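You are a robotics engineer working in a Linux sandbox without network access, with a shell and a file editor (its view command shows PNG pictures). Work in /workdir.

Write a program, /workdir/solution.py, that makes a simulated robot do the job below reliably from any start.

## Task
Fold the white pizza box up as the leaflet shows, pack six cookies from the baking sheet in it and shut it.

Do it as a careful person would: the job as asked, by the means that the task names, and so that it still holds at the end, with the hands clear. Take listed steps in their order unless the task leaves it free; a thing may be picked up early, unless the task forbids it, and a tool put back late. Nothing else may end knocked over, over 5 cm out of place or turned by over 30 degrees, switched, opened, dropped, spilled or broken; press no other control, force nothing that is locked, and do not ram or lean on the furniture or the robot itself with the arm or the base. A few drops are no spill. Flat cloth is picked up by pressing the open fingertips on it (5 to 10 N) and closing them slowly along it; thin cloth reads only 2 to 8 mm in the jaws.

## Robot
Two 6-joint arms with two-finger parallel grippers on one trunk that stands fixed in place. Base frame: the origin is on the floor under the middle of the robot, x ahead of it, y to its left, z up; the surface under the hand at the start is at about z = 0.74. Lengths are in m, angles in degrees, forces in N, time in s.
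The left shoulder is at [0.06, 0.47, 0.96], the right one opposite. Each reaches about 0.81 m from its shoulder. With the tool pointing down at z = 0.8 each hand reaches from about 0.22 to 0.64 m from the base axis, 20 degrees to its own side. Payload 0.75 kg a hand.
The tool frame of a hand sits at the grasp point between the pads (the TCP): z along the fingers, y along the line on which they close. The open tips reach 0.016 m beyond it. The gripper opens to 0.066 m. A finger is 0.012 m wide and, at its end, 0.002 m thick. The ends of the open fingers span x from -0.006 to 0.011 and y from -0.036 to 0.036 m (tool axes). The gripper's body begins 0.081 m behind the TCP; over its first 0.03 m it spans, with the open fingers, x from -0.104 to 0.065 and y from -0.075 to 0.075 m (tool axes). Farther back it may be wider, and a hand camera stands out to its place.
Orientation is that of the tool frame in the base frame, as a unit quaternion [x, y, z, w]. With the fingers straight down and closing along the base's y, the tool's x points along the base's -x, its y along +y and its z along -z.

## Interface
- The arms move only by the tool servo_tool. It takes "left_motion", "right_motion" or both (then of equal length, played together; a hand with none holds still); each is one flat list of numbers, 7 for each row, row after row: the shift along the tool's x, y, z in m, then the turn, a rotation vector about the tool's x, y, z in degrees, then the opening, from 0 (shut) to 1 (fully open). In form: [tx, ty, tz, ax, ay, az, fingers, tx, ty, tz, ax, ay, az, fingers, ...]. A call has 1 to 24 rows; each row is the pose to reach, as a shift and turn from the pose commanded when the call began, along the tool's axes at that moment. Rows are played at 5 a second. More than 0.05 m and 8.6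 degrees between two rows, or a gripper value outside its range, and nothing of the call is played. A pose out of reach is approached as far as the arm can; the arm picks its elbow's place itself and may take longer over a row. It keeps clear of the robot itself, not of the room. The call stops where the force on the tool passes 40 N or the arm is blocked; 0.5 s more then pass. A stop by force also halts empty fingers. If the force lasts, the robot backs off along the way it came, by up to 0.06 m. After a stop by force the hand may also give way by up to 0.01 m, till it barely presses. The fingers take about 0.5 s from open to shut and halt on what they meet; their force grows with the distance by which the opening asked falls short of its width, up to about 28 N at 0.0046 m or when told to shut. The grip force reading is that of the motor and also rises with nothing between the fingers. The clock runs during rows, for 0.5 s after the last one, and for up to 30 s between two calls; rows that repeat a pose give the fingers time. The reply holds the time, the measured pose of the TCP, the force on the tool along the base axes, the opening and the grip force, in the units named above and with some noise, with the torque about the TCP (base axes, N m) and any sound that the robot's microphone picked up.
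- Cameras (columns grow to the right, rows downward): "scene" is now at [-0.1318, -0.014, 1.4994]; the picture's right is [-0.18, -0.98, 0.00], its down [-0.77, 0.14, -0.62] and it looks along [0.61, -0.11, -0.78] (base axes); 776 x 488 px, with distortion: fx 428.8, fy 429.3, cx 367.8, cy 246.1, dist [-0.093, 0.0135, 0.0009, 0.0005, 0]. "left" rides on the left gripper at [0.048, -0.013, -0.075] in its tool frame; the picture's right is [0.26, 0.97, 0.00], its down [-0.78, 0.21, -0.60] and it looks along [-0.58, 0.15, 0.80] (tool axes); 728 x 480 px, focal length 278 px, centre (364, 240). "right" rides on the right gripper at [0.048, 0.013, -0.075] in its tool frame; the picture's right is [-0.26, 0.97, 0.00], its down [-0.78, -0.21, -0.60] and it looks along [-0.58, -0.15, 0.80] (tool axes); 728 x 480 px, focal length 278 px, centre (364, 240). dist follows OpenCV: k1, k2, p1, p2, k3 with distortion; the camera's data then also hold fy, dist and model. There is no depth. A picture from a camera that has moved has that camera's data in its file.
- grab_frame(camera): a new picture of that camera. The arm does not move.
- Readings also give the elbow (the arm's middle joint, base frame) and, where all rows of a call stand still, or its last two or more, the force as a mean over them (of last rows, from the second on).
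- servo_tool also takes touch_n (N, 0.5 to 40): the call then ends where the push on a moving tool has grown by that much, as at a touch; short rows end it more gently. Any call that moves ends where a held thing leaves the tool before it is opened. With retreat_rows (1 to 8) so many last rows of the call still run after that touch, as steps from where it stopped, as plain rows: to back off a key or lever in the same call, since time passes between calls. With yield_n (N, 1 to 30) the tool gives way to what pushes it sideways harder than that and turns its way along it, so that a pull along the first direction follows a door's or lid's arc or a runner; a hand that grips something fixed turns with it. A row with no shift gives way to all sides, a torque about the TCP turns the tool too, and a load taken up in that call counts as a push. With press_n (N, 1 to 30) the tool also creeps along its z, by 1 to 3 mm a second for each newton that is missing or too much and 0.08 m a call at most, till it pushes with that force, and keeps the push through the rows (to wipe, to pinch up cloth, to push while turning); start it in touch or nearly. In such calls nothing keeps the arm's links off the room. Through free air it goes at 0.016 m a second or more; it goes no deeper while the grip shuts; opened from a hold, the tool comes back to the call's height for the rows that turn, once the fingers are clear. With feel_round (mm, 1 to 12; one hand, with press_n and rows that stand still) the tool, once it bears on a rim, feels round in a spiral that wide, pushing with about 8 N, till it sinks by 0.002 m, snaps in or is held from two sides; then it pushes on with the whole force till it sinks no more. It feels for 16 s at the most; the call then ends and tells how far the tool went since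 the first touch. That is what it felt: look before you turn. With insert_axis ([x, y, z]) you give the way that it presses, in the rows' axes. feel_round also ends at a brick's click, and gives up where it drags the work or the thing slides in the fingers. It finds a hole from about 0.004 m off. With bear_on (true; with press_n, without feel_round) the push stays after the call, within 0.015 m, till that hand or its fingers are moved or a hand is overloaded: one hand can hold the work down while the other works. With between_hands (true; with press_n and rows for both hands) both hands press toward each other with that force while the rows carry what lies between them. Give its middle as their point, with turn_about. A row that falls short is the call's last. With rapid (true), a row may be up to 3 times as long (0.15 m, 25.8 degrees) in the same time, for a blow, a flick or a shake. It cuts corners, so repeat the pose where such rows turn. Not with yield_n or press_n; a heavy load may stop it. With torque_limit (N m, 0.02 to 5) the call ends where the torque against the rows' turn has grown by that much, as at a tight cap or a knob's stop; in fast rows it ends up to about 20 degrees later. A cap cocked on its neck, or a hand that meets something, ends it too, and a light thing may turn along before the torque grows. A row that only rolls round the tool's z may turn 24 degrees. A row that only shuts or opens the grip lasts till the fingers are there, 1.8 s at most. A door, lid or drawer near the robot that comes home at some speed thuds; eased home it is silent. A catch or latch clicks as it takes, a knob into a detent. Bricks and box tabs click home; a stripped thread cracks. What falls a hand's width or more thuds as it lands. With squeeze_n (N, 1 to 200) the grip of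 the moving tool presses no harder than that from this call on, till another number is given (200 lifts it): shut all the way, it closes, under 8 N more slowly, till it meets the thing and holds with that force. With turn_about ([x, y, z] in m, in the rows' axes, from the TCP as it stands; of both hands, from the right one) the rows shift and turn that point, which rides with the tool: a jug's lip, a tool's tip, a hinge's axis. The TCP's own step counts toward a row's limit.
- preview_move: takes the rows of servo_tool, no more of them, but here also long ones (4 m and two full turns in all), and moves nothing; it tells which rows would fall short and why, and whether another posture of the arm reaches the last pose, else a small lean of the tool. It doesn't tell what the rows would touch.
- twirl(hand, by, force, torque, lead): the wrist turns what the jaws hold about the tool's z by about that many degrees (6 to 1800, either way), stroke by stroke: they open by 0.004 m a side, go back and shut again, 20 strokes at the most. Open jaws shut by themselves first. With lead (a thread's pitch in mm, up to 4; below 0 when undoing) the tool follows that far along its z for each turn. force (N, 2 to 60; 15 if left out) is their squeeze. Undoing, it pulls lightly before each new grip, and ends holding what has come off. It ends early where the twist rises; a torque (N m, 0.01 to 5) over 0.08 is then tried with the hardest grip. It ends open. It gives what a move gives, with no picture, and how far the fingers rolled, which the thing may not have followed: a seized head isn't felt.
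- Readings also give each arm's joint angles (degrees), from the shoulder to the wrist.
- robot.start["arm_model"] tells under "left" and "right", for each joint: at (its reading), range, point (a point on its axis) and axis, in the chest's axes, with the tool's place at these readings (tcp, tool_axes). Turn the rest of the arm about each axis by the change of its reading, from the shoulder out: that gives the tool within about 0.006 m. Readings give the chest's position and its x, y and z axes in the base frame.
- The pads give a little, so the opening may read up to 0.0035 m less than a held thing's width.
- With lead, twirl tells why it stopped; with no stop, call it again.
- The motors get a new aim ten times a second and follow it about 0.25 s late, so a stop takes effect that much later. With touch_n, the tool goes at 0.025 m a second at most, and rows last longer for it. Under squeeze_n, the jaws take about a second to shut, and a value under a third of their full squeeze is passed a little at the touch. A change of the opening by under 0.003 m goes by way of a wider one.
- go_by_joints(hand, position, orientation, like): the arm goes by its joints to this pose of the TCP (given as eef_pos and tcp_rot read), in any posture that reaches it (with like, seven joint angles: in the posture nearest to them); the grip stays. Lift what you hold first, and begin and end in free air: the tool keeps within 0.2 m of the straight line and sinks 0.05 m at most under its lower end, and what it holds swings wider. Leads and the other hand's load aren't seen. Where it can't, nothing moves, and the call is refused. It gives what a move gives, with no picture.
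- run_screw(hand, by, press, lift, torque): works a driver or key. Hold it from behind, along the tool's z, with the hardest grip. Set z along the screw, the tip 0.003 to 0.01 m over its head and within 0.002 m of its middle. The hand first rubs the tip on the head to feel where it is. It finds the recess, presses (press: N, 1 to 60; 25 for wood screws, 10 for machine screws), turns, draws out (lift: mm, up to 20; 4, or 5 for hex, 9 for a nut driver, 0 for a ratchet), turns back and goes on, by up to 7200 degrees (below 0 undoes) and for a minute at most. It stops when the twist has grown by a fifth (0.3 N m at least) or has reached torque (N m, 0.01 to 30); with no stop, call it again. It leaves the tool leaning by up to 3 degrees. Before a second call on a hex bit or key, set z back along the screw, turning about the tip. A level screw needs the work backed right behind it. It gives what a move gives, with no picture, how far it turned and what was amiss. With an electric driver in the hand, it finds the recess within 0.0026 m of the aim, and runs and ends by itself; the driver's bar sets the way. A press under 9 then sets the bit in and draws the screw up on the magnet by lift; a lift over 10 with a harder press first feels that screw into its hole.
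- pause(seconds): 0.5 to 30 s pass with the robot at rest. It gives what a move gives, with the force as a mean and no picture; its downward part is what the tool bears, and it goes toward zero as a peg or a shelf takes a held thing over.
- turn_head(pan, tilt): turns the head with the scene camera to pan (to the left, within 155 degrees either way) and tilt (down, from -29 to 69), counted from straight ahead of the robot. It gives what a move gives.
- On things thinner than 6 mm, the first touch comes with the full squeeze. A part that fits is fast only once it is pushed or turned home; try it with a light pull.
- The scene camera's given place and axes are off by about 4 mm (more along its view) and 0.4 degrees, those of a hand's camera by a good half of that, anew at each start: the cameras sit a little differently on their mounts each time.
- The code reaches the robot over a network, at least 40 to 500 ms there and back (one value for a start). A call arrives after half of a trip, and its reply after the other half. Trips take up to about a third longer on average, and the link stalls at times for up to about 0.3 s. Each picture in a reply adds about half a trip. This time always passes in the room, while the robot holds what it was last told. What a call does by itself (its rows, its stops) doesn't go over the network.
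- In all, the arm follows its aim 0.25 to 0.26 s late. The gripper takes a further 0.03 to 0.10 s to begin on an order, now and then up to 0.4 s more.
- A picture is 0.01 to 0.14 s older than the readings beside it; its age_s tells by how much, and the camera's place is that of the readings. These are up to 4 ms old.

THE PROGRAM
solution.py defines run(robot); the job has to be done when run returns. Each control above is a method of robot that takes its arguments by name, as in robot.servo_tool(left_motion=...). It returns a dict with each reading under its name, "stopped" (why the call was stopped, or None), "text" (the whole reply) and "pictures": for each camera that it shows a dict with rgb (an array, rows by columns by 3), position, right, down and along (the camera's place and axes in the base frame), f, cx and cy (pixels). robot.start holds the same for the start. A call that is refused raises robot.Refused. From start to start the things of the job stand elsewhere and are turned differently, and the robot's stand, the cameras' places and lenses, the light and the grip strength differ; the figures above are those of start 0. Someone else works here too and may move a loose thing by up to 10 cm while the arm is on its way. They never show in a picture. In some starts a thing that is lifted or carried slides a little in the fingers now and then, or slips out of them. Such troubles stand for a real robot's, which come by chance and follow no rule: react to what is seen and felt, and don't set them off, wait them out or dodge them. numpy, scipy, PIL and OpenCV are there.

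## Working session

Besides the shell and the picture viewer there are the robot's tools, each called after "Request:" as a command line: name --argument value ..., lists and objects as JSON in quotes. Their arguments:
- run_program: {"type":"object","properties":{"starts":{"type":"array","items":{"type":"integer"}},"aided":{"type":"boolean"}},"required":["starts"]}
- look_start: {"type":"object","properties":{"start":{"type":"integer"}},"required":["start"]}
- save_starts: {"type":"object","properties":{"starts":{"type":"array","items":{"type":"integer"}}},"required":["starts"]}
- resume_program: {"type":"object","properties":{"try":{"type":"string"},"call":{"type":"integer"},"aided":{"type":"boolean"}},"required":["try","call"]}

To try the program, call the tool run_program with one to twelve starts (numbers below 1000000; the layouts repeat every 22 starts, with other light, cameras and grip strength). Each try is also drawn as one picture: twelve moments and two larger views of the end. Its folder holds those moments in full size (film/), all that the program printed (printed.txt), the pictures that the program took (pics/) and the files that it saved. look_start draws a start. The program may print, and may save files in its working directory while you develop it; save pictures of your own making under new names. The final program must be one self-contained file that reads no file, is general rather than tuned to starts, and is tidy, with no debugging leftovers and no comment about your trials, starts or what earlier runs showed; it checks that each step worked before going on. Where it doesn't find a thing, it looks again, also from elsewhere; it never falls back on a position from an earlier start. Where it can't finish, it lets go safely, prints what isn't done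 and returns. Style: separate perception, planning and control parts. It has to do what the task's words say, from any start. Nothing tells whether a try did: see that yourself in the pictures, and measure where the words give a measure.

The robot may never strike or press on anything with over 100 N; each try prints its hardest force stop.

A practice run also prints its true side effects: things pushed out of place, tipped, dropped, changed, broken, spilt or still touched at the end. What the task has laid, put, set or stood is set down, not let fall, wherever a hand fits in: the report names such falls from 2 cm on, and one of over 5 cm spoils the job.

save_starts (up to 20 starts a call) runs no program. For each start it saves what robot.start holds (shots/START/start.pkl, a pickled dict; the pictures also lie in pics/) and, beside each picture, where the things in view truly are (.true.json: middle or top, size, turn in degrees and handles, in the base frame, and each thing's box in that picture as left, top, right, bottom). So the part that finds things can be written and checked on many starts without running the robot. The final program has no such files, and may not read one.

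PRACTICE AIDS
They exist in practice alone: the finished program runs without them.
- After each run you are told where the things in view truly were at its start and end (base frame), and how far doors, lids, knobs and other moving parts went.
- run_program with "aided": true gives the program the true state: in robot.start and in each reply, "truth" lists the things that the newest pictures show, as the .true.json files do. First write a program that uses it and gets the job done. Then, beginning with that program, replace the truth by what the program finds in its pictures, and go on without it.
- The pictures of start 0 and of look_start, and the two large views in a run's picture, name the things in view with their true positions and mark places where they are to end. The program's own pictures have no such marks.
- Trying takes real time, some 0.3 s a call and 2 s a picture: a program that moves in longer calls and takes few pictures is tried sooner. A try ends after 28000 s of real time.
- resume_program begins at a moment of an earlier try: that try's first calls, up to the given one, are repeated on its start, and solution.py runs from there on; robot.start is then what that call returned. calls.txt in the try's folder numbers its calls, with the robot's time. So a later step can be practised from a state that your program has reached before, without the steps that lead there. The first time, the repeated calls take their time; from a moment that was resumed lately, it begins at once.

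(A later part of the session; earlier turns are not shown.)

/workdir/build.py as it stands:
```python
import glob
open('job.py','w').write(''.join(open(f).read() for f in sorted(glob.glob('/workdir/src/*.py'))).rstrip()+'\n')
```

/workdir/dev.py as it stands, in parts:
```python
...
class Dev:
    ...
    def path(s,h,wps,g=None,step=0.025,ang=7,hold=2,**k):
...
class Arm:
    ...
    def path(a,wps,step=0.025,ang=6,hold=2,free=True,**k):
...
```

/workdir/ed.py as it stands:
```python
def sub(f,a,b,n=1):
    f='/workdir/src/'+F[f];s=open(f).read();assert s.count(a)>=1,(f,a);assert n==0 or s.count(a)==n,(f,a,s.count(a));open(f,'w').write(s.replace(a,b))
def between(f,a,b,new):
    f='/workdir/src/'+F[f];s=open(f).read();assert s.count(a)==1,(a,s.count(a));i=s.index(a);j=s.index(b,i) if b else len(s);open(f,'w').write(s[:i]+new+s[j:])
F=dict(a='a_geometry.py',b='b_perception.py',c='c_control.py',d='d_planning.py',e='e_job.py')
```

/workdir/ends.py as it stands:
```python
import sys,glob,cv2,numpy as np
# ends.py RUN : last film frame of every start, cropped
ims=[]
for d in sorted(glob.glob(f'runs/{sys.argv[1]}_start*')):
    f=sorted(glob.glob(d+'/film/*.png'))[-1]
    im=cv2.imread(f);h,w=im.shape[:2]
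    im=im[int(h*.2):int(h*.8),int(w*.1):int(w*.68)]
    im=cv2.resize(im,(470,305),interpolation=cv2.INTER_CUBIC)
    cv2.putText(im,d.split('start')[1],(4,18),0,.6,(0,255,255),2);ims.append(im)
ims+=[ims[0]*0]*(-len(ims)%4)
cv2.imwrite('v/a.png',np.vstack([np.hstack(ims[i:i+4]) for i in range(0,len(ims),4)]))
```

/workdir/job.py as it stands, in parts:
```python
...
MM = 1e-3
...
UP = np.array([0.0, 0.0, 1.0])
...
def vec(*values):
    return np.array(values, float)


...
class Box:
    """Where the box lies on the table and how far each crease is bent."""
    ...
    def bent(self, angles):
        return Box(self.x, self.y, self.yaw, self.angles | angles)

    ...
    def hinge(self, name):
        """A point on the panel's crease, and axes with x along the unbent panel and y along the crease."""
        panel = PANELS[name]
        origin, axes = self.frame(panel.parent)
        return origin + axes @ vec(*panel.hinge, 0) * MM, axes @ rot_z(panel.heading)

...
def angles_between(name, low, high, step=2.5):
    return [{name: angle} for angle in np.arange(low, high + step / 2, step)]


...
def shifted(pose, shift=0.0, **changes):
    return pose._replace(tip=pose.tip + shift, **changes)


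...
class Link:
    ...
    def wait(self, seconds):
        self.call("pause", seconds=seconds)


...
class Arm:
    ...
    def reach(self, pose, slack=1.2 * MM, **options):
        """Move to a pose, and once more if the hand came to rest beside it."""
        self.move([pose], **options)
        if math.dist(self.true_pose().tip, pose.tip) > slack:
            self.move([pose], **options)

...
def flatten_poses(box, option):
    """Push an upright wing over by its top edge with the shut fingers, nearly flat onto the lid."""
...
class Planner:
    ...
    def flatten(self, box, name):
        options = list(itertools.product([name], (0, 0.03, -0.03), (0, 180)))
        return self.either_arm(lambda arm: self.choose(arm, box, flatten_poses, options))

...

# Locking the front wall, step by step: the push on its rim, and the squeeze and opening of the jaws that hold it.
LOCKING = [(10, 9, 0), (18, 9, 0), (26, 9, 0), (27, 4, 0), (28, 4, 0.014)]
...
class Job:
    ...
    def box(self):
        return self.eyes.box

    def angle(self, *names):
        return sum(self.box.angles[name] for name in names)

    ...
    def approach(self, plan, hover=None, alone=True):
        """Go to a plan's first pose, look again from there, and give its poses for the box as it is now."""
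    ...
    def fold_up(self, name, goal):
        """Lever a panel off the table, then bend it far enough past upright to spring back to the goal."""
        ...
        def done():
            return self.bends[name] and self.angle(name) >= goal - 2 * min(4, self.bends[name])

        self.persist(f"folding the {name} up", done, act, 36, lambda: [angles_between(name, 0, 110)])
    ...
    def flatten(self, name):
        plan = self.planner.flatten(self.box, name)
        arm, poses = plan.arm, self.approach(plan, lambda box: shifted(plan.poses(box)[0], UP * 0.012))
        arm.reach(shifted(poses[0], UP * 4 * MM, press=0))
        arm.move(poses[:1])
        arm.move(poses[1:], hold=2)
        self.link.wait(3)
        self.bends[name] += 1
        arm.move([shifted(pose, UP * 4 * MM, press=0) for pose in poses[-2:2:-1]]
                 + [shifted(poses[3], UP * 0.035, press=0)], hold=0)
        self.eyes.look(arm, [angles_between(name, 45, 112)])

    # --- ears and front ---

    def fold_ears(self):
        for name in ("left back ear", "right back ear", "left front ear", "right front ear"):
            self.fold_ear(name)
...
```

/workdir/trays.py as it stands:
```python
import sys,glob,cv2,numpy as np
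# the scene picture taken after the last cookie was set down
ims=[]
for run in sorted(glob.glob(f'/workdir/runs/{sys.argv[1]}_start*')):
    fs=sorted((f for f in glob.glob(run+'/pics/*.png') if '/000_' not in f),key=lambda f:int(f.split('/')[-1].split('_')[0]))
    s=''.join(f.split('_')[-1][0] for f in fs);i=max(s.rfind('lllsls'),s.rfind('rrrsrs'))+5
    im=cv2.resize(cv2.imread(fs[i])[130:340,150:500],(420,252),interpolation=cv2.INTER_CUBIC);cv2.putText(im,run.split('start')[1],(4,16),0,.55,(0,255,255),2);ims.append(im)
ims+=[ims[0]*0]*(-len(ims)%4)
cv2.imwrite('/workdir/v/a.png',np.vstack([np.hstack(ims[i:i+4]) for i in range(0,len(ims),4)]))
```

```bash
cd /workdir && grep -c "bent no farther" runs/08[01]_start*/printed.txt | grep -v ":0" | tr '\n' ' '; grep -h "bent no farther" runs/0{77,80,81}_start*/printed.txt | sort | uniq -c; sed -n '/## folding the left wing/,/## folding the flap/p' runs/079_start19/log.txt | tail -9 | cut -c1-150
PYTHONPATH=/workdir python3 - <<'E'
from ed import *
sub('e','''# Locking the front wall, step by step''','''# A fingertip can miss a wing's thin top edge. These aims are tried in turn: how far outward and down from it (mm).
EDGE_AIMS = [(0, 0), (3.5, 1), (-3, 2), (6, 2), (1, 4)]

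# Locking the front wall, step by step''')
sub('e','''            return self.bends[name] and self.angle(name) >= goal - 2 * min(4, self.bends[name])
''','''            leeway = min(8, 2 * self.bends[name] + 0.4 * self.misses[name, "edge"])
            return self.bends[name] and self.angle(name) >= goal - leeway
''')
sub('e','''        plan = self.planner.flatten(self.box, name)
        arm, poses = plan.arm, self.approach(plan, lambda box: shifted(plan.poses(box)[0], UP * 0.012))
''','''        """A wing that still leans outward would come down on the side wall and jam the lid."""
        plan, before = self.planner.flatten(self.box, name), self.angle(name)
        arm, poses = plan.arm, self.approach(plan, lambda box: shifted(plan.poses(box)[0], UP * 0.012))
        out, down = EDGE_AIMS[self.misses[name, "edge"] % len(EDGE_AIMS)]
        poses = [shifted(pose, self.box.hinge(name)[1] @ vec(out, 0, -down) * MM) for pose in poses]
''')
sub('e','''        self.link.wait(3)
        self.bends[name] += 1
''','''        self.link.wait(3)
''')
sub('e','''        self.eyes.look(arm, [angles_between(name, 45, 112)])
''','''        self.eyes.look(arm, [angles_between(name, 45, 112)])
        if self.angle(name) > before + 4:
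            self.bends[name] += 1
        else:
            self.misses[name, "edge"] += 1
''')
E
python3 build.py && diff job.py runs/080_start782/solution.py; grep -n "^def shifted" -A4 job.py; grep -n "    def hinge" -A8 job.py
python3 - <<'E'
import sys;sys.path.insert(0,'/workdir')
from job import *
from unittest.mock import MagicMock
import inspect
print(inspect.signature(Box))
j=Job.__new__(Job);j.misses,j.bends=Counter(),Counter();j.link=MagicMock();j.eyes=MagicMock();j.planner=MagicMock()
j.eyes.box=Box(.4,-.2,180).bent({'left wing':81});j.bends['left wing']=1
j.arrange=lambda f:None
j.approach=lambda p,h:flatten_poses(j.box,('left wing',0,0))
n=[0]
def look(*a):
    n[0]+=1
    if n[0]==5: j.eyes.box=j.box.bent({'left wing':95})
j.eyes.look=look
j.fold_up('left wing',88)
print([np.round(c.args[0].tip*1e3,1) for c in j.planner.flatten().arm.reach.call_args_list],j.misses,j.bends)
E
cp job.py solution.py
```

```text
runs/081_start776/printed.txt:2 runs/081_start777/printed.txt:1 runs/081_start780/printed.txt:1 runs/081_start781/printed.txt:1       7 folding the left wing up: it has bent no farther
 858  plan flatten r (llw,0,0) c0
 864  look#456r m0.75 (365,-126,174)[-3 -3 -0] | [0 -0 -1][-0.0 -0.0 0.1]
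 872 STOP stopped in row 10 (right hand): the force on the tool passed its limit at 47 N (the readings are from after the stop); the commanded pose is
 872 !! folding the left wing up: stopped in row 10 (right hand): the force on the tool passed its limit at 47 N (the readings are from after the stop
 879  look#464 m0.73 (366,-128,175)[-3 -3 -1] llw=82/80 | 
 879  plan flatten r (llw,0,0) c0
 883  look#467r m0.75 (366,-128,175)[-3 -3 -1] | [0 -0 -1][-0.0 -0.1 0.1]
 899  look#475r m0.75 (367,-128,175)[-3 -3 -0] llw=97/96 | [-0 1 0][0.0 -0.0 0.1]
 899 ## folding the flap up
1767,1769d1766
< # A fingertip can miss a wing's thin top edge. These aims are tried in turn: how far outward and down from it (mm).
< EDGE_AIMS = [(0, 0), (3.5, 1), (-3, 2), (6, 2), (1, 4)]
< 
1998,1999c1995
<             leeway = min(8, 2 * self.bends[name] + 0.4 * self.misses[name, "edge"])
<             return self.bends[name] and self.angle(name) >= goal - leeway
---
>             return self.bends[name] and self.angle(name) >= goal - 2 * min(4, self.bends[name])
2084,2085c2080
<         """A wing that still leans outward would come down on the side wall and jam the lid."""
<         plan, before = self.planner.flatten(self.box, name), self.angle(name)
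---
>         plan = self.planner.flatten(self.box, name)
2087,2088d2081
<         out, down = EDGE_AIMS[self.misses[name, "edge"] % len(EDGE_AIMS)]
<         poses = [shifted(pose, self.box.hinge(name)[1] @ vec(out, 0, -down) * MM) for pose in poses]
2092a2086
>         self.bends[name] += 1
2096,2099d2089
<         if self.angle(name) > before + 4:
<             self.bends[name] += 1
<         else:
<             self.misses[name, "edge"] += 1
801:def shifted(pose, shift=0.0, **changes):
802-    return pose._replace(tip=pose.tip + shift, **changes)
803-
804-
805-def backed(pose, distance, **changes):
156:    def hinge(self, name):
157-        """A point on the panel's crease, and axes with x along the unbent panel and y along the crease."""
158-        panel = PANELS[name]
159-        origin, axes = self.frame(panel.parent)
160-        return origin + axes @ vec(*panel.hinge, 0) * MM, axes @ rot_z(panel.heading)
161-
162-    def frame(self, name):
163-        """The origin and axes that take a point of the flat blank to where that panel has it now."""
164-        if name not in self.known:
(x, y, yaw, angles=None)
folding the left wing up: it has bent no farther
Traceback (most recent call last):
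  File "/workdir/job.py", line 1829, in persist
    act()
    ~~~^^
  File "/workdir/job.py", line 1995, in act
    raise Setback("it has bent no farther")
job.Setback: it has bent no farther

During handling of the above exception, another exception occurred:

Traceback (most recent call last):
  File "<stdin>", line 15, in <module>
  File "/workdir/job.py", line 2001, in fold_up
    self.persist(f"folding the {name} up", done, act, 36, lambda: [angles_between(name, 0, 110)])
    ~~~~~~~~~~~~^^^^^^^^^^^^^^^^^^^^^^^^^^^^^^^^^^^^^^^^^^^^^^^^^^^^^^^^^^^^^^^^^^^^^^^^^^^^^^^^^
  File "/workdir/job.py", line 1832, in persist
    self.stand_clear()
    ~~~~~~~~~~~~~~~~^^
  File "/workdir/job.py", line 1839, in stand_clear
    for arm in self.arms * 2:
               ^^^^^^^^^
AttributeError: 'Job' object has no attribute 'arms'
```

Request:
run_program --starts '[776,886,887,890,891,899,880,883,888,895,901]'

```text
start 776: the program ran to its end; ended at 1335 s after 724 calls; force stops 1, the hardest at 40 N; side effects: none; picture: runs/083_start776/film.png
truly, at the start (base frame, m): white pizza box middle [0.374, -0.221, 0.741], turned 175.0 degrees; cookie middle [0.397, 0.12, 0.753], turned -47.0 degrees; white pizza box inside top [0.374, -0.223, 0.743], turned 175.0 degrees; cookie middle [0.32, 0.142, 0.753], turned -97.0 degrees; cookie middle [0.343, 0.221, 0.753], turned 3.0 degrees; cookie middle [0.297, 0.064, 0.753], turned 163.0 degrees; cookie middle [0.373, 0.041, 0.753], turned -147.0 degrees; cookie middle [0.42, 0.198, 0.753], turned 53.0 degrees; white pizza box front wall middle [0.386, -0.096, 0.741], turned to -0.0 degrees (shut 90.0, open 0.0); white pizza box wall top middle [0.388, -0.068, 0.741], turned to -0.0 degrees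 (shut 90.0, open 0.0); white pizza box inner wall middle [0.391, -0.042, 0.741], turned to 0.0 degrees (shut 90.0, open 0.0); white pizza box left side middle [0.495, -0.232, 0.741], turned to 0.0 degrees (shut 90.0, open 0.0); white pizza box right side middle [0.254, -0.21, 0.741], turned to 0.0 degrees (shut 90.0, open 0.0); white pizza box left front ear middle [0.506, -0.105, 0.741], turned to -0.0 degrees (shut 90.0, open 0.0); white pizza box right front ear middle [0.266, -0.083, 0.741], turned to -0.0 degrees (shut 90.0, open 0.0); baking sheet middle [0.358, 0.131, 0.742], turned -17.0 degrees
truly, at the end (base frame, m): white pizza box middle [0.448, -0.108, 0.741], turned -176.0 degrees; pink ice cream ball middle [0.526, 0.34, 0.771], turned -20.0 degrees; stand pillar middle [0.516, 0.252, 0.789], turned -90.0 degrees; white pizza box back wall middle [0.455, -0.21, 0.766], turned to 87.5 degrees (shut 90.0, open 0.0); purple ice cream ball middle [0.596, 0.34, 0.771], turned 120.0 degrees; stand pillar middle [0.568, 0.252, 0.789], turned -90.0 degrees; white pizza box right lid wing middle [0.356, -0.119, 0.77], turned to 89.7 degrees (shut 90.0, open 0.0); purple t-shirt middle [0.339, -0.807, 0.771]; baking sheet middle [0.358, 0.133, 0.742], turned -16.0 degrees; white pizza box right side middle [0.351, -0.115, 0.766], turned to 89.6 degrees (shut 90.0, open 0.0); white pizza box lid middle [0.448, -0.115, 0.789], turned to 93.1 degrees (shut 90.0, open 0.0); cone stand base middle [0.616, 0.605, 0.749], turned -90.0 degrees; wafer roll middle [0.616, 0.252, 0.783], turned -90.0 degrees
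truly, parts that move: white pizza box front wall turns from 90 (shut) to 0 (open) degrees: -0 at the start, -0.3 to 90.5 on the way, 89.4 at the end; white pizza box wall top turns from 90 (shut) to 0 (open) degrees: -0 at the start, -0 to 97.5 on the way, 93.8 at the end; white pizza box inner wall turns from 90 (shut) to 0 (open) degrees: 0 at the start, 0 to 110.6 on the way, 85.3 at the end; white pizza box left side turns from 90 (shut) to 0 (open) degrees: 0 at the start, 0 to 138 on the way, 89.6 at the end; white pizza box right side turns from 90 (shut) to 0 (open) degrees: 0 at the start, 0 to 137.7 on the way, 89.6 at the end; white pizza box left front ear turns from 90 (shut) to 0 (open) degrees: -0 at the start, -5.2 to 139.3 on the way, 89.6 at the end; white pizza box right front ear turns from 90 (shut) to 0 (open) degrees: -0 at the start, -4.7 to 147.6 on the way, 89.6 at the end; white pizza box back wall turns from 90 (shut) to 0 (open) degrees: -0 at the start, -1.5 to 90.5 on the way, 87.5 at the end
Done: the box is folded, packed with six cookies and shut.

start 886: the program ran to its end; ended at 1509 s after 799 calls; force stops 1, the hardest at 40 N; side effects: none; picture: runs/083_start886/film.png
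truly, at the start (base frame, m): white pizza box middle [0.374, -0.221, 0.741], turned 175.0 degrees; cookie middle [0.397, 0.12, 0.753], turned -47.0 degrees; white pizza box inside top [0.374, -0.223, 0.743], turned 175.0 degrees; cookie middle [0.32, 0.142, 0.753], turned -97.0 degrees; cookie middle [0.343, 0.221, 0.753], turned 3.0 degrees; cookie middle [0.297, 0.064, 0.753], turned 163.0 degrees; cookie middle [0.373, 0.041, 0.753], turned -147.0 degrees; cookie middle [0.42, 0.198, 0.753], turned 53.0 degrees; white pizza box front wall middle [0.386, -0.096, 0.741], turned to -0.0 degrees (shut 90.0, open 0.0); white pizza box wall top middle [0.388, -0.068, 0.741], turned to -0.0 degrees (shut 90.0, open 0.0); white pizza box inner wall middle [0.391, -0.042, 0.741], turned to 0.0 degrees (shut 90.0, open 0.0); white pizza box left front ear middle [0.506, -0.105, 0.741], turned to -0.0 degrees (shut 90.0, open 0.0); white pizza box left side middle [0.495, -0.232, 0.741], turned to 0.0 degrees (shut 90.0, open 0.0); white pizza box right front ear middle [0.266, -0.083, 0.741], turned to -0.0 degrees (shut 90.0, open 0.0); baking sheet middle [0.358, 0.131, 0.742], turned -17.0 degrees; white pizza box right side middle [0.254, -0.21, 0.741], turned to 0.0 degrees (shut 90.0, open 0.0)
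truly, at the end (base frame, m): white pizza box middle [0.448, -0.116, 0.741], turned 177.0 degrees; pink ice cream ball middle [0.526, 0.34, 0.771], turned -20.0 degrees; white pizza box back wall middle [0.444, -0.218, 0.766], turned to 87.7 degrees (shut 90.0, open 0.0); stand pillar middle [0.516, 0.252, 0.789], turned -90.0 degrees; purple ice cream ball middle [0.596, 0.34, 0.771], turned 120.0 degrees; stand pillar middle [0.568, 0.252, 0.789], turned -90.0 degrees; purple t-shirt middle [0.339, -0.807, 0.771]; white pizza box right lid wing middle [0.356, -0.116, 0.767], turned to 90.3 degrees (shut 90.0, open 0.0); white pizza box right side middle [0.352, -0.112, 0.766], turned to 89.7 degrees (shut 90.0, open 0.0); baking sheet middle [0.358, 0.131, 0.742], turned -16.0 degrees; white pizza box lid middle [0.448, -0.123, 0.786], turned to 94.2 degrees (shut 90.0, open 0.0); cone stand base middle [0.616, 0.605, 0.749], turned -90.0 degrees; wafer roll middle [0.616, 0.252, 0.783], turned -90.0 degrees
truly, parts that move: white pizza box front wall turns from 90 (shut) to 0 (open) degrees: -0 at the start, -0.2 to 90.6 on the way, 89.4 at the end; white pizza box wall top turns from 90 (shut) to 0 (open) degrees: -0 at the start, -0 to 97.6 on the way, 94.1 at the end; white pizza box inner wall turns from 90 (shut) to 0 (open) degrees: 0 at the start, 0 to 109.8 on the way, 85.1 at the end; white pizza box left front ear turns from 90 (shut) to 0 (open) degrees: -0 at the start, -5.7 to 145.4 on the way, 89.6 at the end; white pizza box left side turns from 90 (shut) to 0 (open) degrees: 0 at the start, 0 to 138.3 on the way, 89.9 at the end; white pizza box right front ear turns from 90 (shut) to 0 (open) degrees: -0 at the start, -4.6 to 144.9 on the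 way, 89.6 at the end; white pizza box right side turns from 90 (shut) to 0 (open) degrees: 0 at the start, 0 to 137.6 on the way, 89.7 at the end; white pizza box back wall turns from 90 (shut) to 0 (open) degrees: -0 at the start, -1.5 to 90.5 on the way, 87.7 at the end
Done: the box is folded, packed with six cookies and shut.

start 887: the program ran to its end; ended at 1347 s after 793 calls; force stops 0; side effects: none; picture: runs/083_start887/film.png
truly, at the start (base frame, m): white pizza box middle [0.468, -0.193, 0.741], turned 178.0 degrees; cookie middle [0.363, 0.145, 0.753], turned 140.0 degrees; white pizza box inside top [0.467, -0.194, 0.743], turned 178.0 degrees; cookie middle [0.446, 0.225, 0.753], turned -170.0 degrees; cookie middle [0.527, 0.145, 0.753], turned -20.0 degrees; cookie middle [0.528, 0.225, 0.753], turned -70.0 degrees; cookie middle [0.364, 0.225, 0.753], turned 90.0 degrees; cookie middle [0.445, 0.145, 0.753], turned -120.0 degrees; white pizza box right front ear middle [0.351, -0.061, 0.741], turned to -0.0 degrees (shut 90.0, open 0.0); white pizza box right side middle [0.347, -0.188, 0.741], turned to 0.0 degrees (shut 90.0, open 0.0); white pizza box front wall middle [0.472, -0.067, 0.741], turned to -0.0 degrees (shut 90.0, open 0.0); white pizza box wall top middle [0.473, -0.039, 0.741], turned to -0.0 degrees (shut 90.0, open 0.0); white pizza box inner wall middle [0.474, -0.013, 0.741], turned to 0.0 degrees (shut 90.0, open 0.0); baking sheet middle [0.445, 0.185, 0.742], turned -90.0 degrees; white pizza box right back ear middle [0.343, -0.314, 0.741], turned to 0.0 degrees (shut 90.0, open 0.0); white pizza box left front ear middle [0.592, -0.069, 0.741], turned to -0.0 degrees (shut 90.0,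 open 0.0)
truly, at the end (base frame, m): white pizza box middle [0.475, -0.097, 0.741], turned -174.0 degrees; white pizza box back wall middle [0.486, -0.199, 0.766], turned to 87.5 degrees (shut 90.0, open 0.0); purple t-shirt middle [0.439, -0.757, 0.771]; pink ice cream ball middle [0.626, 0.39, 0.771], turned -20.0 degrees; baking sheet middle [0.445, 0.185, 0.742], turned -90.0 degrees; stand pillar middle [0.616, 0.302, 0.789], turned -90.0 degrees; white pizza box right lid wing middle [0.385, -0.112, 0.768], turned to 91.5 degrees (shut 90.0, open 0.0); white pizza box right side middle [0.379, -0.108, 0.766], turned to 89.6 degrees (shut 90.0, open 0.0); white pizza box lid middle [0.476, -0.104, 0.787], turned to 94.0 degrees (shut 90.0, open 0.0)
truly, parts that move: white pizza box right front ear turns from 90 (shut) to 0 (open) degrees: -0 at the start, -3.9 to 149.2 on the way, 89.6 at the end; white pizza box right side turns from 90 (shut) to 0 (open) degrees: 0 at the start, 0 to 137.2 on the way, 89.6 at the end; white pizza box front wall turns from 90 (shut) to 0 (open) degrees: -0 at the start, -0.1 to 90.6 on the way, 89.4 at the end; white pizza box wall top turns from 90 (shut) to 0 (open) degrees: -0 at the start, -0.2 to 97.2 on the way, 93.3 at the end; white pizza box inner wall turns from 90 (shut) to 0 (open) degrees: 0 at the start, 0 to 111.1 on the way, 85.9 at the end; white pizza box right back ear turns from 90 (shut) to 0 (open) degrees: 0 at the start, -4.1 to 163.1 on the way, 89.9 at the end; white pizza box left front ear turns from 90 (shut) to 0 (open) degrees: -0 at the start, -3.8 to 149.6 on the way, 89.7 at the end; white pizza box right lid wing turns from 90 (shut) to 0 (open) degrees: 0 at the start, 0 to 164.8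 on the way, 91.5 at the end
packing six cookies: stopped in row 9 (right hand): the held thing left the tool; the commanded pose is now the measured one
packing six cookies: stopped in row 11 (right hand): the held thing left the tool; the commanded pose is now the measured one
Done: the box is folded, packed with six cookies and shut.

start 890: the program ran to its end; ended at 1413 s after 835 calls; force stops 2, the hardest at 40 N; side effects: none; picture: runs/083_start890/film.png
truly, at the start (base frame, m): white pizza box middle [0.413, -0.247, 0.741], turned 149.0 degrees; cookie middle [0.528, 0.15, 0.753], turned -70.0 degrees; white pizza box inside top [0.412, -0.248, 0.743], turned 149.0 degrees; cookie middle [0.446, 0.07, 0.753], turned -120.0 degrees; cookie middle [0.364, 0.15, 0.753], turned 90.0 degrees; cookie middle [0.364, 0.07, 0.753], turned 140.0 degrees; cookie middle [0.446, 0.15, 0.753], turned -170.0 degrees; cookie middle [0.528, 0.07, 0.753], turned -20.0 degrees; white pizza box right side middle [0.31, -0.185, 0.741], turned to 0.0 degrees (shut 90.0, open 0.0); white pizza box right front ear middle [0.375, -0.076, 0.741], turned to 0.0 degrees (shut 90.0, open 0.0); baking sheet middle [0.446, 0.11, 0.742], turned -90.0 degrees; white pizza box front wall middle [0.478, -0.139, 0.741], turned to -0.0 degrees (shut 90.0, open 0.0); white pizza box right back ear middle [0.246, -0.293, 0.741], turned to 0.0 degrees (shut 90.0, open 0.0); white pizza box wall top middle [0.492, -0.115, 0.741], turned to -0.0 degrees (shut 90.0, open 0.0); white pizza box inner wall middle [0.505, -0.092, 0.741], turned to 0.0 degrees (shut 90.0, open 0.0); white pizza box back wall middle [0.349, -0.355, 0.741], turned to -0.0 degrees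 (shut 90.0, open 0.0)
truly, at the end (base frame, m): pink ice cream ball middle [0.576, 0.39, 0.771], turned -20.0 degrees; stand pillar middle [0.566, 0.302, 0.789], turned -90.0 degrees; purple t-shirt middle [0.389, -0.757, 0.771]; white pizza box back wall middle [0.449, -0.184, 0.766], turned to 88.7 degrees (shut 90.0, open 0.0); stand pillar middle [0.618, 0.302, 0.789], turned -90.0 degrees; purple ice cream ball middle [0.646, 0.39, 0.771], turned 120.0 degrees
truly, parts that move: white pizza box right side turns from 90 (shut) to 0 (open) degrees: 0 at the start, -0.1 to 137.4 on the way, 89.5 at the end; white pizza box right front ear turns from 90 (shut) to 0 (open) degrees: 0 at the start, -4.3 to 147.3 on the way, 89.6 at the end; white pizza box front wall turns from 90 (shut) to 0 (open) degrees: -0 at the start, -0.2 to 90.6 on the way, 89.4 at the end; white pizza box right back ear turns from 90 (shut) to 0 (open) degrees: 0 at the start, -4.4 to 163.2 on the way, 89.5 at the end; white pizza box wall top turns from 90 (shut) to 0 (open) degrees: -0 at the start, -0 to 97.5 on the way, 92.1 at the end; white pizza box inner wall turns from 90 (shut) to 0 (open) degrees: 0 at the start, -0.1 to 110.4 on the way, 87 at the end; white pizza box back wall turns from 90 (shut) to 0 (open) degrees: -0 at the start, -1.6 to 90.5 on the way, 88.7 at the end; white pizza box lid turns from 90 (shut) to 0 (open) degrees: -0 at the start, -1.2 to 93.3 on the way, 93.3 at the end
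folding the left wing up: it has bent no farther
Done: the box is folded, packed with six cookies and shut.

start 891: the program ran to its end; ended at 1688 s after 811 calls; force stops 1, the hardest at 41 N; side effects: none; picture: runs/083_start891/film.png
truly, at the start (base frame, m): white pizza box middle [0.446, -0.249, 0.741], turned -168.0 degrees; cookie middle [0.39, 0.085, 0.753], turned 157.0 degrees; white pizza box inside top [0.446, -0.251, 0.743], turned -168.0 degrees; cookie middle [0.381, 0.166, 0.753], turned 57.0 degrees; cookie middle [0.46, 0.176, 0.753], turned 7.0 degrees; cookie middle [0.47, 0.094, 0.753], turned 107.0 degrees; cookie middle [0.4, 0.003, 0.753], turned -103.0 degrees; cookie middle [0.48, 0.013, 0.753], turned -153.0 degrees; white pizza box front wall middle [0.42, -0.126, 0.741], turned to -0.0 degrees (shut 90.0, open 0.0); white pizza box right front ear middle [0.302, -0.149, 0.741], turned to -0.0 degrees (shut 90.0, open 0.0); white pizza box wall top middle [0.415, -0.099, 0.741], turned to -0.0 degrees (shut 90.0, open 0.0); white pizza box right side middle [0.328, -0.274, 0.741], turned to 0.0 degrees (shut 90.0, open 0.0); white pizza box inner wall middle [0.409, -0.073, 0.741], turned to 0.0 degrees (shut 90.0, open 0.0); baking sheet middle [0.43, 0.09, 0.742], turned -173.0 degrees; white pizza box left front ear middle [0.538, -0.1, 0.741], turned to -0.0 degrees (shut 90.0, open 0.0); white pizza box left side middle [0.564, -0.224, 0.741], turned to 0.0 degrees (shut 90.0, open 0.0)
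truly, at the end (base frame, m): white pizza box middle [0.406, -0.187, 0.741], turned 179.0 degrees; white pizza box back wall middle [0.405, -0.289, 0.766], turned to 87.9 degrees (shut 90.0, open 0.0); white pizza box right lid wing middle [0.315, -0.19, 0.767], turned to 92.0 degrees (shut 90.0, open 0.0); white pizza box lid middle [0.406, -0.194, 0.786], turned to 94.1 degrees (shut 90.0, open 0.0); white pizza box right side middle [0.309, -0.186, 0.766], turned to 89.7 degrees (shut 90.0, open 0.0); white pizza box left side middle [0.503, -0.188, 0.766], turned to 89.7 degrees (shut 90.0, open 0.0); pink ice cream ball middle [0.626, 0.34, 0.771], turned -20.0 degrees; white pizza box wall top middle [0.407, -0.088, 0.789], turned to 94.3 degrees (shut 90.0, open 0.0); white pizza box lid flap middle [0.407, -0.096, 0.763], turned to 85.7 degrees (shut 90.0, open 0.0); purple t-shirt middle [0.439, -0.807, 0.771]; white pizza box inner wall middle [0.407, -0.092, 0.765], turned to 84.9 degrees (shut 90.0, open 0.0)
truly, parts that move: white pizza box front wall turns from 90 (shut) to 0 (open) degrees: -0 at the start, -0.1 to 90.8 on the way, 89.4 at the end; white pizza box right front ear turns from 90 (shut) to 0 (open) degrees: -0 at the start, -3.1 to 149 on the way, 89.6 at the end; white pizza box wall top turns from 90 (shut) to 0 (open) degrees: -0 at the start, -0.5 to 94.6 on the way, 94.3 at the end; white pizza box right side turns from 90 (shut) to 0 (open) degrees: 0 at the start, 0 to 136.6 on the way, 89.7 at the end; white pizza box inner wall turns from 90 (shut) to 0 (open) degrees: 0 at the start, 0 to 113.6 on the way, 84.9 at the end; white pizza box left front ear turns from 90 (shut) to 0 (open) degrees: -0 at the start, -5 to 145.6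 on the way, 89.6 at the end; white pizza box left side turns from 90 (shut) to 0 (open) degrees: 0 at the start, 0 to 137.9 on the way, 89.7 at the end; white pizza box back wall turns from 90 (shut) to 0 (open) degrees: -0 at the start, -1.1 to 90.5 on the way, 87.9 at the end
packing six cookies: the cookie is not where it was
shutting the lid: stopped in row 10 (left hand): the force on the tool passed its limit at 41 N (the readings are from after the stop); the commanded pose is now the measured one
Done: the box is folded, packed with six cookies and shut.

start 899: the program ran to its end; ended at 1250 s after 762 calls; force stops 0; side effects: none; picture: runs/083_start899/film.png
truly, at the start (base frame, m): white pizza box middle [0.448, -0.24, 0.741], turned -175.0 degrees; cookie middle [0.585, 0.194, 0.753], turned -17.0 degrees; white pizza box inside top [0.448, -0.242, 0.743], turned -175.0 degrees; cookie middle [0.51, 0.162, 0.753], turned 83.0 degrees; cookie middle [0.434, 0.13, 0.753], turned -177.0 degrees; cookie middle [0.541, 0.088, 0.753], turned 33.0 degrees; cookie middle [0.466, 0.056, 0.753], turned 133.0 degrees; cookie middle [0.616, 0.12, 0.753], turned -67.0 degrees; white pizza box right front ear middle [0.316, -0.124, 0.741], turned to -0.0 degrees (shut 90.0, open 0.0); white pizza box front wall middle [0.437, -0.115, 0.741], turned to -0.0 degrees (shut 90.0, open 0.0); white pizza box wall top middle [0.434, -0.088, 0.741], turned to -0.0 degrees (shut 90.0, open 0.0); white pizza box inner wall middle [0.432, -0.061, 0.741], turned to 0.0 degrees (shut 90.0, open 0.0); white pizza box right side middle [0.328, -0.251, 0.741], turned to 0.0 degrees (shut 90.0, open 0.0); white pizza box left front ear middle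 [0.556, -0.103, 0.741], turned to -0.0 degrees (shut 90.0, open 0.0); white pizza box right back ear middle [0.339, -0.376, 0.741], turned to 0.0 degrees (shut 90.0, open 0.0); white pizza box left side middle [0.568, -0.229, 0.741], turned to 0.0 degrees (shut 90.0, open 0.0)
truly, at the end (base frame, m): white pizza box middle [0.466, -0.105, 0.741], turned -173.0 degrees; white pizza box back wall middle [0.479, -0.207, 0.766], turned to 87.7 degrees (shut 90.0, open 0.0); purple t-shirt middle [0.439, -0.757, 0.771]; pink ice cream ball middle [0.626, 0.39, 0.771], turned -20.0 degrees; stand pillar middle [0.616, 0.302, 0.789], turned -90.0 degrees; white pizza box right lid wing middle [0.376, -0.12, 0.769], turned to 90.9 degrees (shut 90.0, open 0.0); white pizza box right side middle [0.37, -0.117, 0.766], turned to 89.5 degrees (shut 90.0, open 0.0); white pizza box lid middle [0.467, -0.112, 0.788], turned to 93.1 degrees (shut 90.0, open 0.0)
truly, parts that move: white pizza box right front ear turns from 90 (shut) to 0 (open) degrees: -0 at the start, -4 to 148.8 on the way, 89.6 at the end; white pizza box front wall turns from 90 (shut) to 0 (open) degrees: -0 at the start, -0.4 to 90.6 on the way, 89.4 at the end; white pizza box wall top turns from 90 (shut) to 0 (open) degrees: -0 at the start, -0 to 92.2 on the way, 89.2 at the end; white pizza box inner wall turns from 90 (shut) to 0 (open) degrees: 0 at the start, 0 to 110.3 on the way, 90 at the end; white pizza box right side turns from 90 (shut) to 0 (open) degrees: 0 at the start, 0 to 137.2 on the way, 89.5 at the end; white pizza box left front ear turns from 90 (shut) to 0 (open) degrees: -0 at the start, -5.4 to 149.9 on the way, 89.6 at the end; white pizza box right back ear turns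 from 90 (shut) to 0 (open) degrees: 0 at the start, -1.8 to 163.3 on the way, 91.6 at the end; white pizza box left side turns from 90 (shut) to 0 (open) degrees: 0 at the start, 0 to 138.2 on the way, 90 at the end
packing six cookies: the cookie is not where it was
Done: the box is folded, packed with six cookies and shut.

start 880: the program ran to its end; ended at 1297 s after 718 calls; force stops 1, the hardest at 40 N; side effects: none; picture: runs/083_start880/film.png
truly, at the start (base frame, m): white pizza box middle [0.443, -0.223, 0.741], turned -161.0 degrees; cookie middle [0.407, 0.16, 0.753], turned -161.0 degrees; white pizza box inside top [0.444, -0.225, 0.743], turned -161.0 degrees; cookie middle [0.338, 0.069, 0.753], turned 149.0 degrees; cookie middle [0.488, 0.172, 0.753], turned -61.0 degrees; cookie middle [0.501, 0.093, 0.753], turned -11.0 degrees; cookie middle [0.419, 0.081, 0.753], turned -111.0 degrees; cookie middle [0.326, 0.148, 0.753], turned 99.0 degrees; stand pillar middle [0.566, 0.302, 0.789], turned -90.0 degrees; white pizza box wall top middle [0.393, -0.078, 0.741], turned to -0.0 degrees (shut 90.0, open 0.0); white pizza box right front ear middle [0.288, -0.141, 0.741], turned to -0.0 degrees (shut 90.0, open 0.0); white pizza box front wall middle [0.402, -0.104, 0.741], turned to -0.0 degrees (shut 90.0, open 0.0); white pizza box inner wall middle [0.385, -0.053, 0.741], turned to 0.0 degrees (shut 90.0, open 0.0); baking sheet middle [0.413, 0.12, 0.742], turned -81.0 degrees; stand pillar middle [0.618, 0.302, 0.789], turned -90.0 degrees; white pizza box right side middle [0.329, -0.262, 0.741], turned to 0.0 degrees (shut 90.0, open 0.0)
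truly, at the end (base frame, m): pink ice cream ball middle [0.576, 0.39, 0.771], turned -20.0 degrees; stand pillar middle [0.566, 0.302, 0.789], turned -90.0 degrees; purple t-shirt middle [0.389, -0.757, 0.771]; white pizza box back wall middle [0.442, -0.174, 0.766], turned to 87.5 degrees (shut 90.0, open 0.0); stand pillar middle [0.618, 0.302, 0.789], turned -90.0 degrees; purple ice cream ball middle [0.646, 0.39, 0.771], turned 120.0 degrees; white pizza box right lid wing middle [0.346, -0.08, 0.768], turned to 91.3 degrees (shut 90.0, open 0.0); baking sheet middle [0.413, 0.12, 0.742], turned -81.0 degrees
truly, parts that move: white pizza box wall top turns from 90 (shut) to 0 (open) degrees: -0 at the start, -0.3 to 96.4 on the way, 94.1 at the end; white pizza box right front ear turns from 90 (shut) to 0 (open) degrees: -0 at the start, -4.1 to 148.4 on the way, 89.6 at the end; white pizza box front wall turns from 90 (shut) to 0 (open) degrees: -0 at the start, -0.5 to 90.6 on the way, 89.4 at the end; white pizza box inner wall turns from 90 (shut) to 0 (open) degrees: 0 at the start, 0 to 110.6 on the way, 85 at the end; white pizza box right side turns from 90 (shut) to 0 (open) degrees: 0 at the start, 0 to 137.3 on the way, 89.7 at the end; white pizza box left front ear turns from 90 (shut) to 0 (open) degrees: -0 at the start, -6.5 to 143.6 on the way, 89.6 at the end; white pizza box left side turns from 90 (shut) to 0 (open) degrees: 0 at the start, 0 to 138.8 on the way, 90.1 at the end; white pizza box right back ear turns from 90 (shut) to 0 (open) degrees: 0 at the start, -1 to 162.7 on the way, 90 at the end
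Done: the box is folded, packed with six cookies and shut.

start 883: the program ran to its end; ended at 1485 s after 785 calls; force stops 0; side effects: none; picture: runs/083_start883/film.png
truly, at the start (base frame, m): white pizza box middle [0.334, -0.065, 0.741], turned 143.0 degrees; cookie middle [0.42, 0.314, 0.753], turned 52.0 degrees; white pizza box inside top [0.333, -0.066, 0.743], turned 143.0 degrees; cookie middle [0.408, 0.235, 0.753], turned 2.0 degrees; cookie middle [0.339, 0.326, 0.753], turned 152.0 degrees; cookie middle [0.327, 0.247, 0.753], turned 102.0 degrees; cookie middle [0.501, 0.302, 0.753], turned -48.0 degrees; cookie middle [0.489, 0.223, 0.753], turned -98.0 degrees; stand pillar middle [0.466, 0.452, 0.789], turned -90.0 degrees; stand pillar middle [0.518, 0.452, 0.789], turned -90.0 degrees; pink ice cream ball middle [0.476, 0.54, 0.771], turned -20.0 degrees; white pizza box right side middle [0.238, 0.008, 0.741], turned to 0.0 degrees (shut 90.0, open 0.0); wafer roll middle [0.566, 0.452, 0.783], turned -90.0 degrees; white pizza box right front ear middle [0.314, 0.11, 0.741], turned to 0.0 degrees (shut 90.0, open 0.0); white pizza box front wall middle [0.41, 0.036, 0.741], turned to -0.0 degrees (shut 90.0, open 0.0); wafer roll middle [0.602, 0.452, 0.783], turned -90.0 degrees
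truly, at the end (base frame, m): purple t-shirt middle [0.289, -0.607, 0.771]; stand pillar middle [0.466, 0.452, 0.789], turned -90.0 degrees; pink ice cream ball middle [0.476, 0.54, 0.771], turned -20.0 degrees; stand pillar middle [0.518, 0.452, 0.789], turned -90.0 degrees; baking sheet middle [0.414, 0.274, 0.742], turned 82.0 degrees; wafer roll middle [0.566, 0.452, 0.783], turned -90.0 degrees; purple ice cream ball middle [0.546, 0.54, 0.771], turned 120.0 degrees; wafer roll middle [0.602, 0.452, 0.783], turned -90.0 degrees; checked dishcloth middle [0.551, -0.6, 0.742]; topping board middle [0.601, 0.5, 0.755], turned -90.0 degrees; blue ice cream ball middle [0.616, 0.54, 0.771], turned -90.0 degrees; wafer roll middle [0.638, 0.452, 0.783], turned -90.0 degrees; white pizza box back wall middle [0.44, -0.144, 0.766], turned to 87.4 degrees (shut 90.0, open 0.0); wafer roll middle [0.674, 0.452, 0.783], turned -90.0 degrees
truly, parts that move: white pizza box right side turns from 90 (shut) to 0 (open) degrees: 0 at the start, 0 to 138.3 on the way, 89.5 at the end; white pizza box right front ear turns from 90 (shut) to 0 (open) degrees: 0 at the start, -5.6 to 147.9 on the way, 89.6 at the end; white pizza box front wall turns from 90 (shut) to 0 (open) degrees: -0 at the start, -0.1 to 90.6 on the way, 89.4 at the end; white pizza box wall top turns from 90 (shut) to 0 (open) degrees: -0 at the start, -0 to 95 on the way, 92.5 at the end; white pizza box left lid wing turns from 90 (shut) to 0 (open) degrees: 0 at the start, 0 to 166.3 on the way, 96.5 at the end; white pizza box lid flap turns from 90 (shut) to 0 (open) degrees: 0 at the start, 0 to 124.1 on the way, 86.8 at the end; white pizza box lid turns from 90 (shut) to 0 (open) degrees: -0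 at the start, -1.2 to 92.9 on the way, 92.9 at the end; white pizza box back wall turns from 90 (shut) to 0 (open) degrees: -0 at the start, -1 to 90.5 on the way, 87.4 at the end
Done: the box is folded, packed with six cookies and shut.

start 888: the program ran to its end; ended at 1233 s after 735 calls; force stops 1, the hardest at 48 N; side effects: none; picture: runs/083_start888/film.png
truly, at the start (base frame, m): white pizza box middle [0.379, -0.275, 0.741], turned 168.0 degrees; cookie middle [0.478, 0.087, 0.753], turned -64.0 degrees; white pizza box inside top [0.379, -0.276, 0.743], turned 168.0 degrees; cookie middle [0.323, -0.01, 0.753], turned 146.0 degrees; cookie middle [0.487, 0.008, 0.753], turned -14.0 degrees; cookie middle [0.405, -0.001, 0.753], turned -114.0 degrees; cookie middle [0.396, 0.079, 0.753], turned -164.0 degrees; cookie middle [0.315, 0.07, 0.753], turned 96.0 degrees; white pizza box right front ear middle [0.287, -0.125, 0.741], turned to -0.0 degrees (shut 90.0, open 0.0); white pizza box front wall middle [0.405, -0.151, 0.741], turned to -0.0 degrees (shut 90.0, open 0.0); white pizza box wall top middle [0.41, -0.125, 0.741], turned to -0.0 degrees (shut 90.0, open 0.0); white pizza box inner wall middle [0.416, -0.098, 0.741], turned to 0.0 degrees (shut 90.0, open 0.0); white pizza box right side middle [0.261, -0.25, 0.741], turned to 0.0 degrees (shut 90.0, open 0.0); baking sheet middle [0.401, 0.039, 0.742], turned -84.0 degrees; white pizza box left front ear middle [0.523, -0.174, 0.741], turned to -0.0 degrees (shut 90.0, open 0.0); white pizza box left side middle [0.498, -0.299, 0.741], turned to 0.0 degrees (shut 90.0, open 0.0)
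truly, at the end (base frame, m): white pizza box back wall middle [0.384, -0.303, 0.766], turned to 87.6 degrees (shut 90.0, open 0.0); white pizza box lid middle [0.385, -0.207, 0.786], turned to 94.3 degrees (shut 90.0, open 0.0); white pizza box right lid wing middle [0.293, -0.204, 0.767], turned to 91.4 degrees (shut 90.0, open 0.0); white pizza box right side middle [0.288, -0.2, 0.766], turned to 89.6 degrees (shut 90.0, open 0.0); pink ice cream ball middle [0.526, 0.34, 0.771], turned -20.0 degrees; stand pillar middle [0.516, 0.252, 0.789], turned -90.0 degrees; white pizza box left side middle [0.482, -0.201, 0.766], turned to 89.7 degrees (shut 90.0, open 0.0); purple ice cream ball middle [0.596, 0.34, 0.771], turned 120.0 degrees; stand pillar middle [0.568, 0.252, 0.789], turned -90.0 degrees; purple t-shirt middle [0.339, -0.807, 0.771]; white pizza box wall top middle [0.386, -0.102, 0.789], turned to 92.1 degrees (shut 90.0, open 0.0); white pizza box lid flap middle [0.385, -0.11, 0.763], turned to 85.4 degrees (shut 90.0, open 0.0); cone stand base middle [0.616, 0.605, 0.749], turned -90.0 degrees; white pizza box front wall middle [0.386, -0.099, 0.766], turned to 89.4 degrees (shut 90.0, open 0.0); wafer roll middle [0.616, 0.252, 0.783], turned -90.0 degrees
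truly, parts that move: white pizza box right front ear turns from 90 (shut) to 0 (open) degrees: -0 at the start, -3.8 to 143.8 on the way, 89.6 at the end; white pizza box front wall turns from 90 (shut) to 0 (open) degrees: -0 at the start, -0.3 to 90.6 on the way, 89.4 at the end; white pizza box wall top turns from 90 (shut) to 0 (open) degrees: -0 at the start, -0 to 92.8 on the way, 92.1 at the end; white pizza box inner wall turns from 90 (shut) to 0 (open) degrees: 0 at the start, 0 to 111 on the way, 87 at the end; white pizza box right side turns from 90 (shut) to 0 (open) degrees: 0 at the start, 0 to 137.1 on the way, 89.6 at the end; white pizza box left front ear turns from 90 (shut) to 0 (open) degrees: -0 at the start, -3.4 to 145.8 on the way, 89.6 at the end; white pizza box left side turns from 90 (shut) to 0 (open) degrees: 0 at the start, 0 to 136.8 on the way, 89.7 at the end; white pizza box lid turns from 90 (shut) to 0 (open) degrees: 0 at the start, -1.3 to 94.4 on the way, 94.3 at the end
packing six cookies: the cookie is not where it was
Done: the box is folded, packed with six cookies and shut.

start 895: the program ran to its end; ended at 1458 s after 823 calls; force stops 1, the hardest at 40 N; side effects: none; picture: runs/083_start895/film.png
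truly, at the start (base frame, m): white pizza box middle [0.351, -0.24, 0.741], turned -158.0 degrees; cookie middle [0.334, 0.04, 0.753], turned -169.0 degrees; white pizza box inside top [0.351, -0.242, 0.743], turned -158.0 degrees; cookie middle [0.38, 0.216, 0.753], turned 81.0 degrees; cookie middle [0.302, 0.2, 0.753], turned 31.0 degrees; cookie middle [0.412, 0.055, 0.753], turned -119.0 degrees; cookie middle [0.396, 0.136, 0.753], turned -19.0 degrees; cookie middle [0.318, 0.12, 0.753], turned -69.0 degrees; white pizza box front wall middle [0.303, -0.123, 0.741], turned to -0.0 degrees (shut 90.0, open 0.0); white pizza box wall top middle [0.293, -0.098, 0.741], turned to -0.0 degrees (shut 90.0, open 0.0); white pizza box inner wall middle [0.283, -0.073, 0.741], turned to 0.0 degrees (shut 90.0, open 0.0); white pizza box left front ear middle [0.415, -0.077, 0.741], turned to -0.0 degrees (shut 90.0, open 0.0); stand pillar middle [0.516, 0.252, 0.789], turned -90.0 degrees; baking sheet middle [0.357, 0.128, 0.742], turned 11.0 degrees; white pizza box left side middle [0.463, -0.195, 0.741], turned to 0.0 degrees (shut 90.0, open 0.0); stand pillar middle [0.568, 0.252, 0.789], turned -90.0 degrees
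truly, at the end (base frame, m): pink ice cream ball middle [0.526, 0.34, 0.771], turned -20.0 degrees; white pizza box back wall middle [0.453, -0.22, 0.766], turned to 87.3 degrees (shut 90.0, open 0.0); stand pillar middle [0.516, 0.252, 0.789], turned -90.0 degrees; purple ice cream ball middle [0.596, 0.34, 0.771], turned 120.0 degrees; stand pillar middle [0.568, 0.252, 0.789], turned -90.0 degrees; white pizza box right lid wing middle [0.365, -0.117, 0.772], turned to 89.9 degrees (shut 90.0, open 0.0); white pizza box right side middle [0.36, -0.114, 0.766], turned to 89.6 degrees (shut 90.0, open 0.0); white pizza box lid middle [0.457, -0.124, 0.79], turned to 92.0 degrees (shut 90.0, open 0.0); purple t-shirt middle [0.339, -0.807, 0.771]; baking sheet middle [0.358, 0.129, 0.742], turned 11.0 degrees; cone stand base middle [0.616, 0.605, 0.749], turned -90.0 degrees; wafer roll middle [0.616, 0.252, 0.783], turned -90.0 degrees
truly, parts that move: white pizza box front wall turns from 90 (shut) to 0 (open) degrees: -0 at the start, -0.1 to 90.6 on the way, 89.4 at the end; white pizza box wall top turns from 90 (shut) to 0 (open) degrees: -0 at the start, -0.4 to 97.2 on the way, 93.7 at the end; white pizza box inner wall turns from 90 (shut) to 0 (open) degrees: 0 at the start, 0 to 110.5 on the way, 85.4 at the end; white pizza box left front ear turns from 90 (shut) to 0 (open) degrees: -0 at the start, -4.5 to 148.8 on the way, 89.6 at the end; white pizza box left side turns from 90 (shut) to 0 (open) degrees: 0 at the start, 0 to 137.5 on the way, 89.6 at the end; white pizza box right side turns from 90 (shut) to 0 (open) degrees: 0 at the start, 0 to 136.8 on the way, 89.6 at the end; white pizza box back wall turns from 90 (shut) to 0 (open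) degrees: -0 at the start, -1.7 to 90.5 on the way, 87.3 at the end; white pizza box right back ear turns from 90 (shut) to 0 (open) degrees: 0 at the start, -3.6 to 161.9 on the way, 89.9 at the end
folding the left wing up: it has bent no farther
Done: the box is folded, packed with six cookies and shut.

start 901: the program ran to its end; ended at 1140 s after 684 calls; force stops 0; side effects: none; picture: runs/083_start901/film.png
truly, at the start (base frame, m): white pizza box middle [0.382, -0.201, 0.741], turned 147.0 degrees; cookie middle [0.334, 0.082, 0.753], turned -91.0 degrees; white pizza box inside top [0.381, -0.203, 0.743], turned 147.0 degrees; cookie middle [0.383, 0.186, 0.753], turned 119.0 degrees; cookie middle [0.356, 0.263, 0.753], turned 19.0 degrees; cookie middle [0.28, 0.236, 0.753], turned 69.0 degrees; cookie middle [0.307, 0.159, 0.753], turned 169.0 degrees; cookie middle [0.41, 0.108, 0.753], turned -141.0 degrees; white pizza box right front ear middle [0.349, -0.029, 0.741], turned to -0.0 degrees (shut 90.0, open 0.0); white pizza box right side middle [0.28, -0.136, 0.741], turned to 0.0 degrees (shut 90.0, open 0.0); baking sheet middle [0.345, 0.172, 0.742], turned -161.0 degrees; white pizza box front wall middle [0.45, -0.095, 0.741], turned to -0.0 degrees (shut 90.0, open 0.0); stand pillar middle [0.516, 0.302, 0.789], turned -90.0 degrees; white pizza box wall top middle [0.464, -0.072, 0.741], turned to -0.0 degrees (shut 90.0, open 0.0); white pizza box inner wall middle [0.479, -0.049, 0.741], turned to 0.0 degrees (shut 90.0, open 0.0); stand pillar middle [0.568, 0.302, 0.789], turned -90.0 degrees
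truly, at the end (base frame, m): pink ice cream ball middle [0.526, 0.39, 0.771], turned -20.0 degrees; stand pillar middle [0.516, 0.302, 0.789], turned -90.0 degrees; purple t-shirt middle [0.339, -0.757, 0.771]; stand pillar middle [0.568, 0.302, 0.789], turned -90.0 degrees; baking sheet middle [0.345, 0.176, 0.742], turned -161.0 degrees; purple ice cream ball middle [0.596, 0.39, 0.771], turned 120.0 degrees; white pizza box back wall middle [0.453, -0.182, 0.766], turned to 87.4 degrees (shut 90.0, open 0.0); wafer roll middle [0.616, 0.302, 0.783], turned -90.0 degrees; white pizza box right lid wing middle [0.358, -0.087, 0.771], turned to 92.1 degrees (shut 90.0, open 0.0); white pizza box right side middle [0.352, -0.083, 0.766], turned to 89.5 degrees (shut 90.0, open 0.0)
truly, parts that move: white pizza box right front ear turns from 90 (shut) to 0 (open) degrees: -0 at the start, -3.3 to 147.3 on the way, 89.6 at the end; white pizza box right side turns from 90 (shut) to 0 (open) degrees: 0 at the start, 0 to 136.7 on the way, 89.5 at the end; white pizza box front wall turns from 90 (shut) to 0 (open) degrees: -0 at the start, -0.6 to 90.6 on the way, 89.4 at the end; white pizza box wall top turns from 90 (shut) to 0 (open) degrees: -0 at the start, -0 to 96.3 on the way, 92.7 at the end; white pizza box inner wall turns from 90 (shut) to 0 (open) degrees: 0 at the start, 0 to 110.6 on the way, 86.5 at the end; white pizza box right back ear turns from 90 (shut) to 0 (open) degrees: 0 at the start, -3.4 to 163.3 on the way, 89.9 at the end; white pizza box back wall turns from 90 (shut) to 0 (open) degrees: -0 at the start, -1.1 to 90.5 on the way, 87.4 at the end; white pizza box left front ear turns from 90 (shut) to 0 (open) degrees: -0 at the start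, -4.4 to 149.8 on the way, 89.6 at the end
Done: the box is folded, packed with six cookies and shut.
```

```bash
cd /workdir && cmp solution.py runs/083_start901/solution.py && echo same; python3 ends.py 083 && cp v/a.png v/ends083.png && python3 trays.py 083 && cp v/a.png v/trays083.png; grep -nE "open\(|imread|imwrite|pickle|truth|/workdir" solution.py; grep -nE "^(import|from) " solution.py
```

```text
same
6:import contextlib
7:import copy
8:import functools
9:import itertools
10:import math
11:from collections import Counter, namedtuple
13:import cv2
14:import numpy as np
15:from scipy.optimize import least_squares
16:from scipy.spatial.transform import Rotation
```

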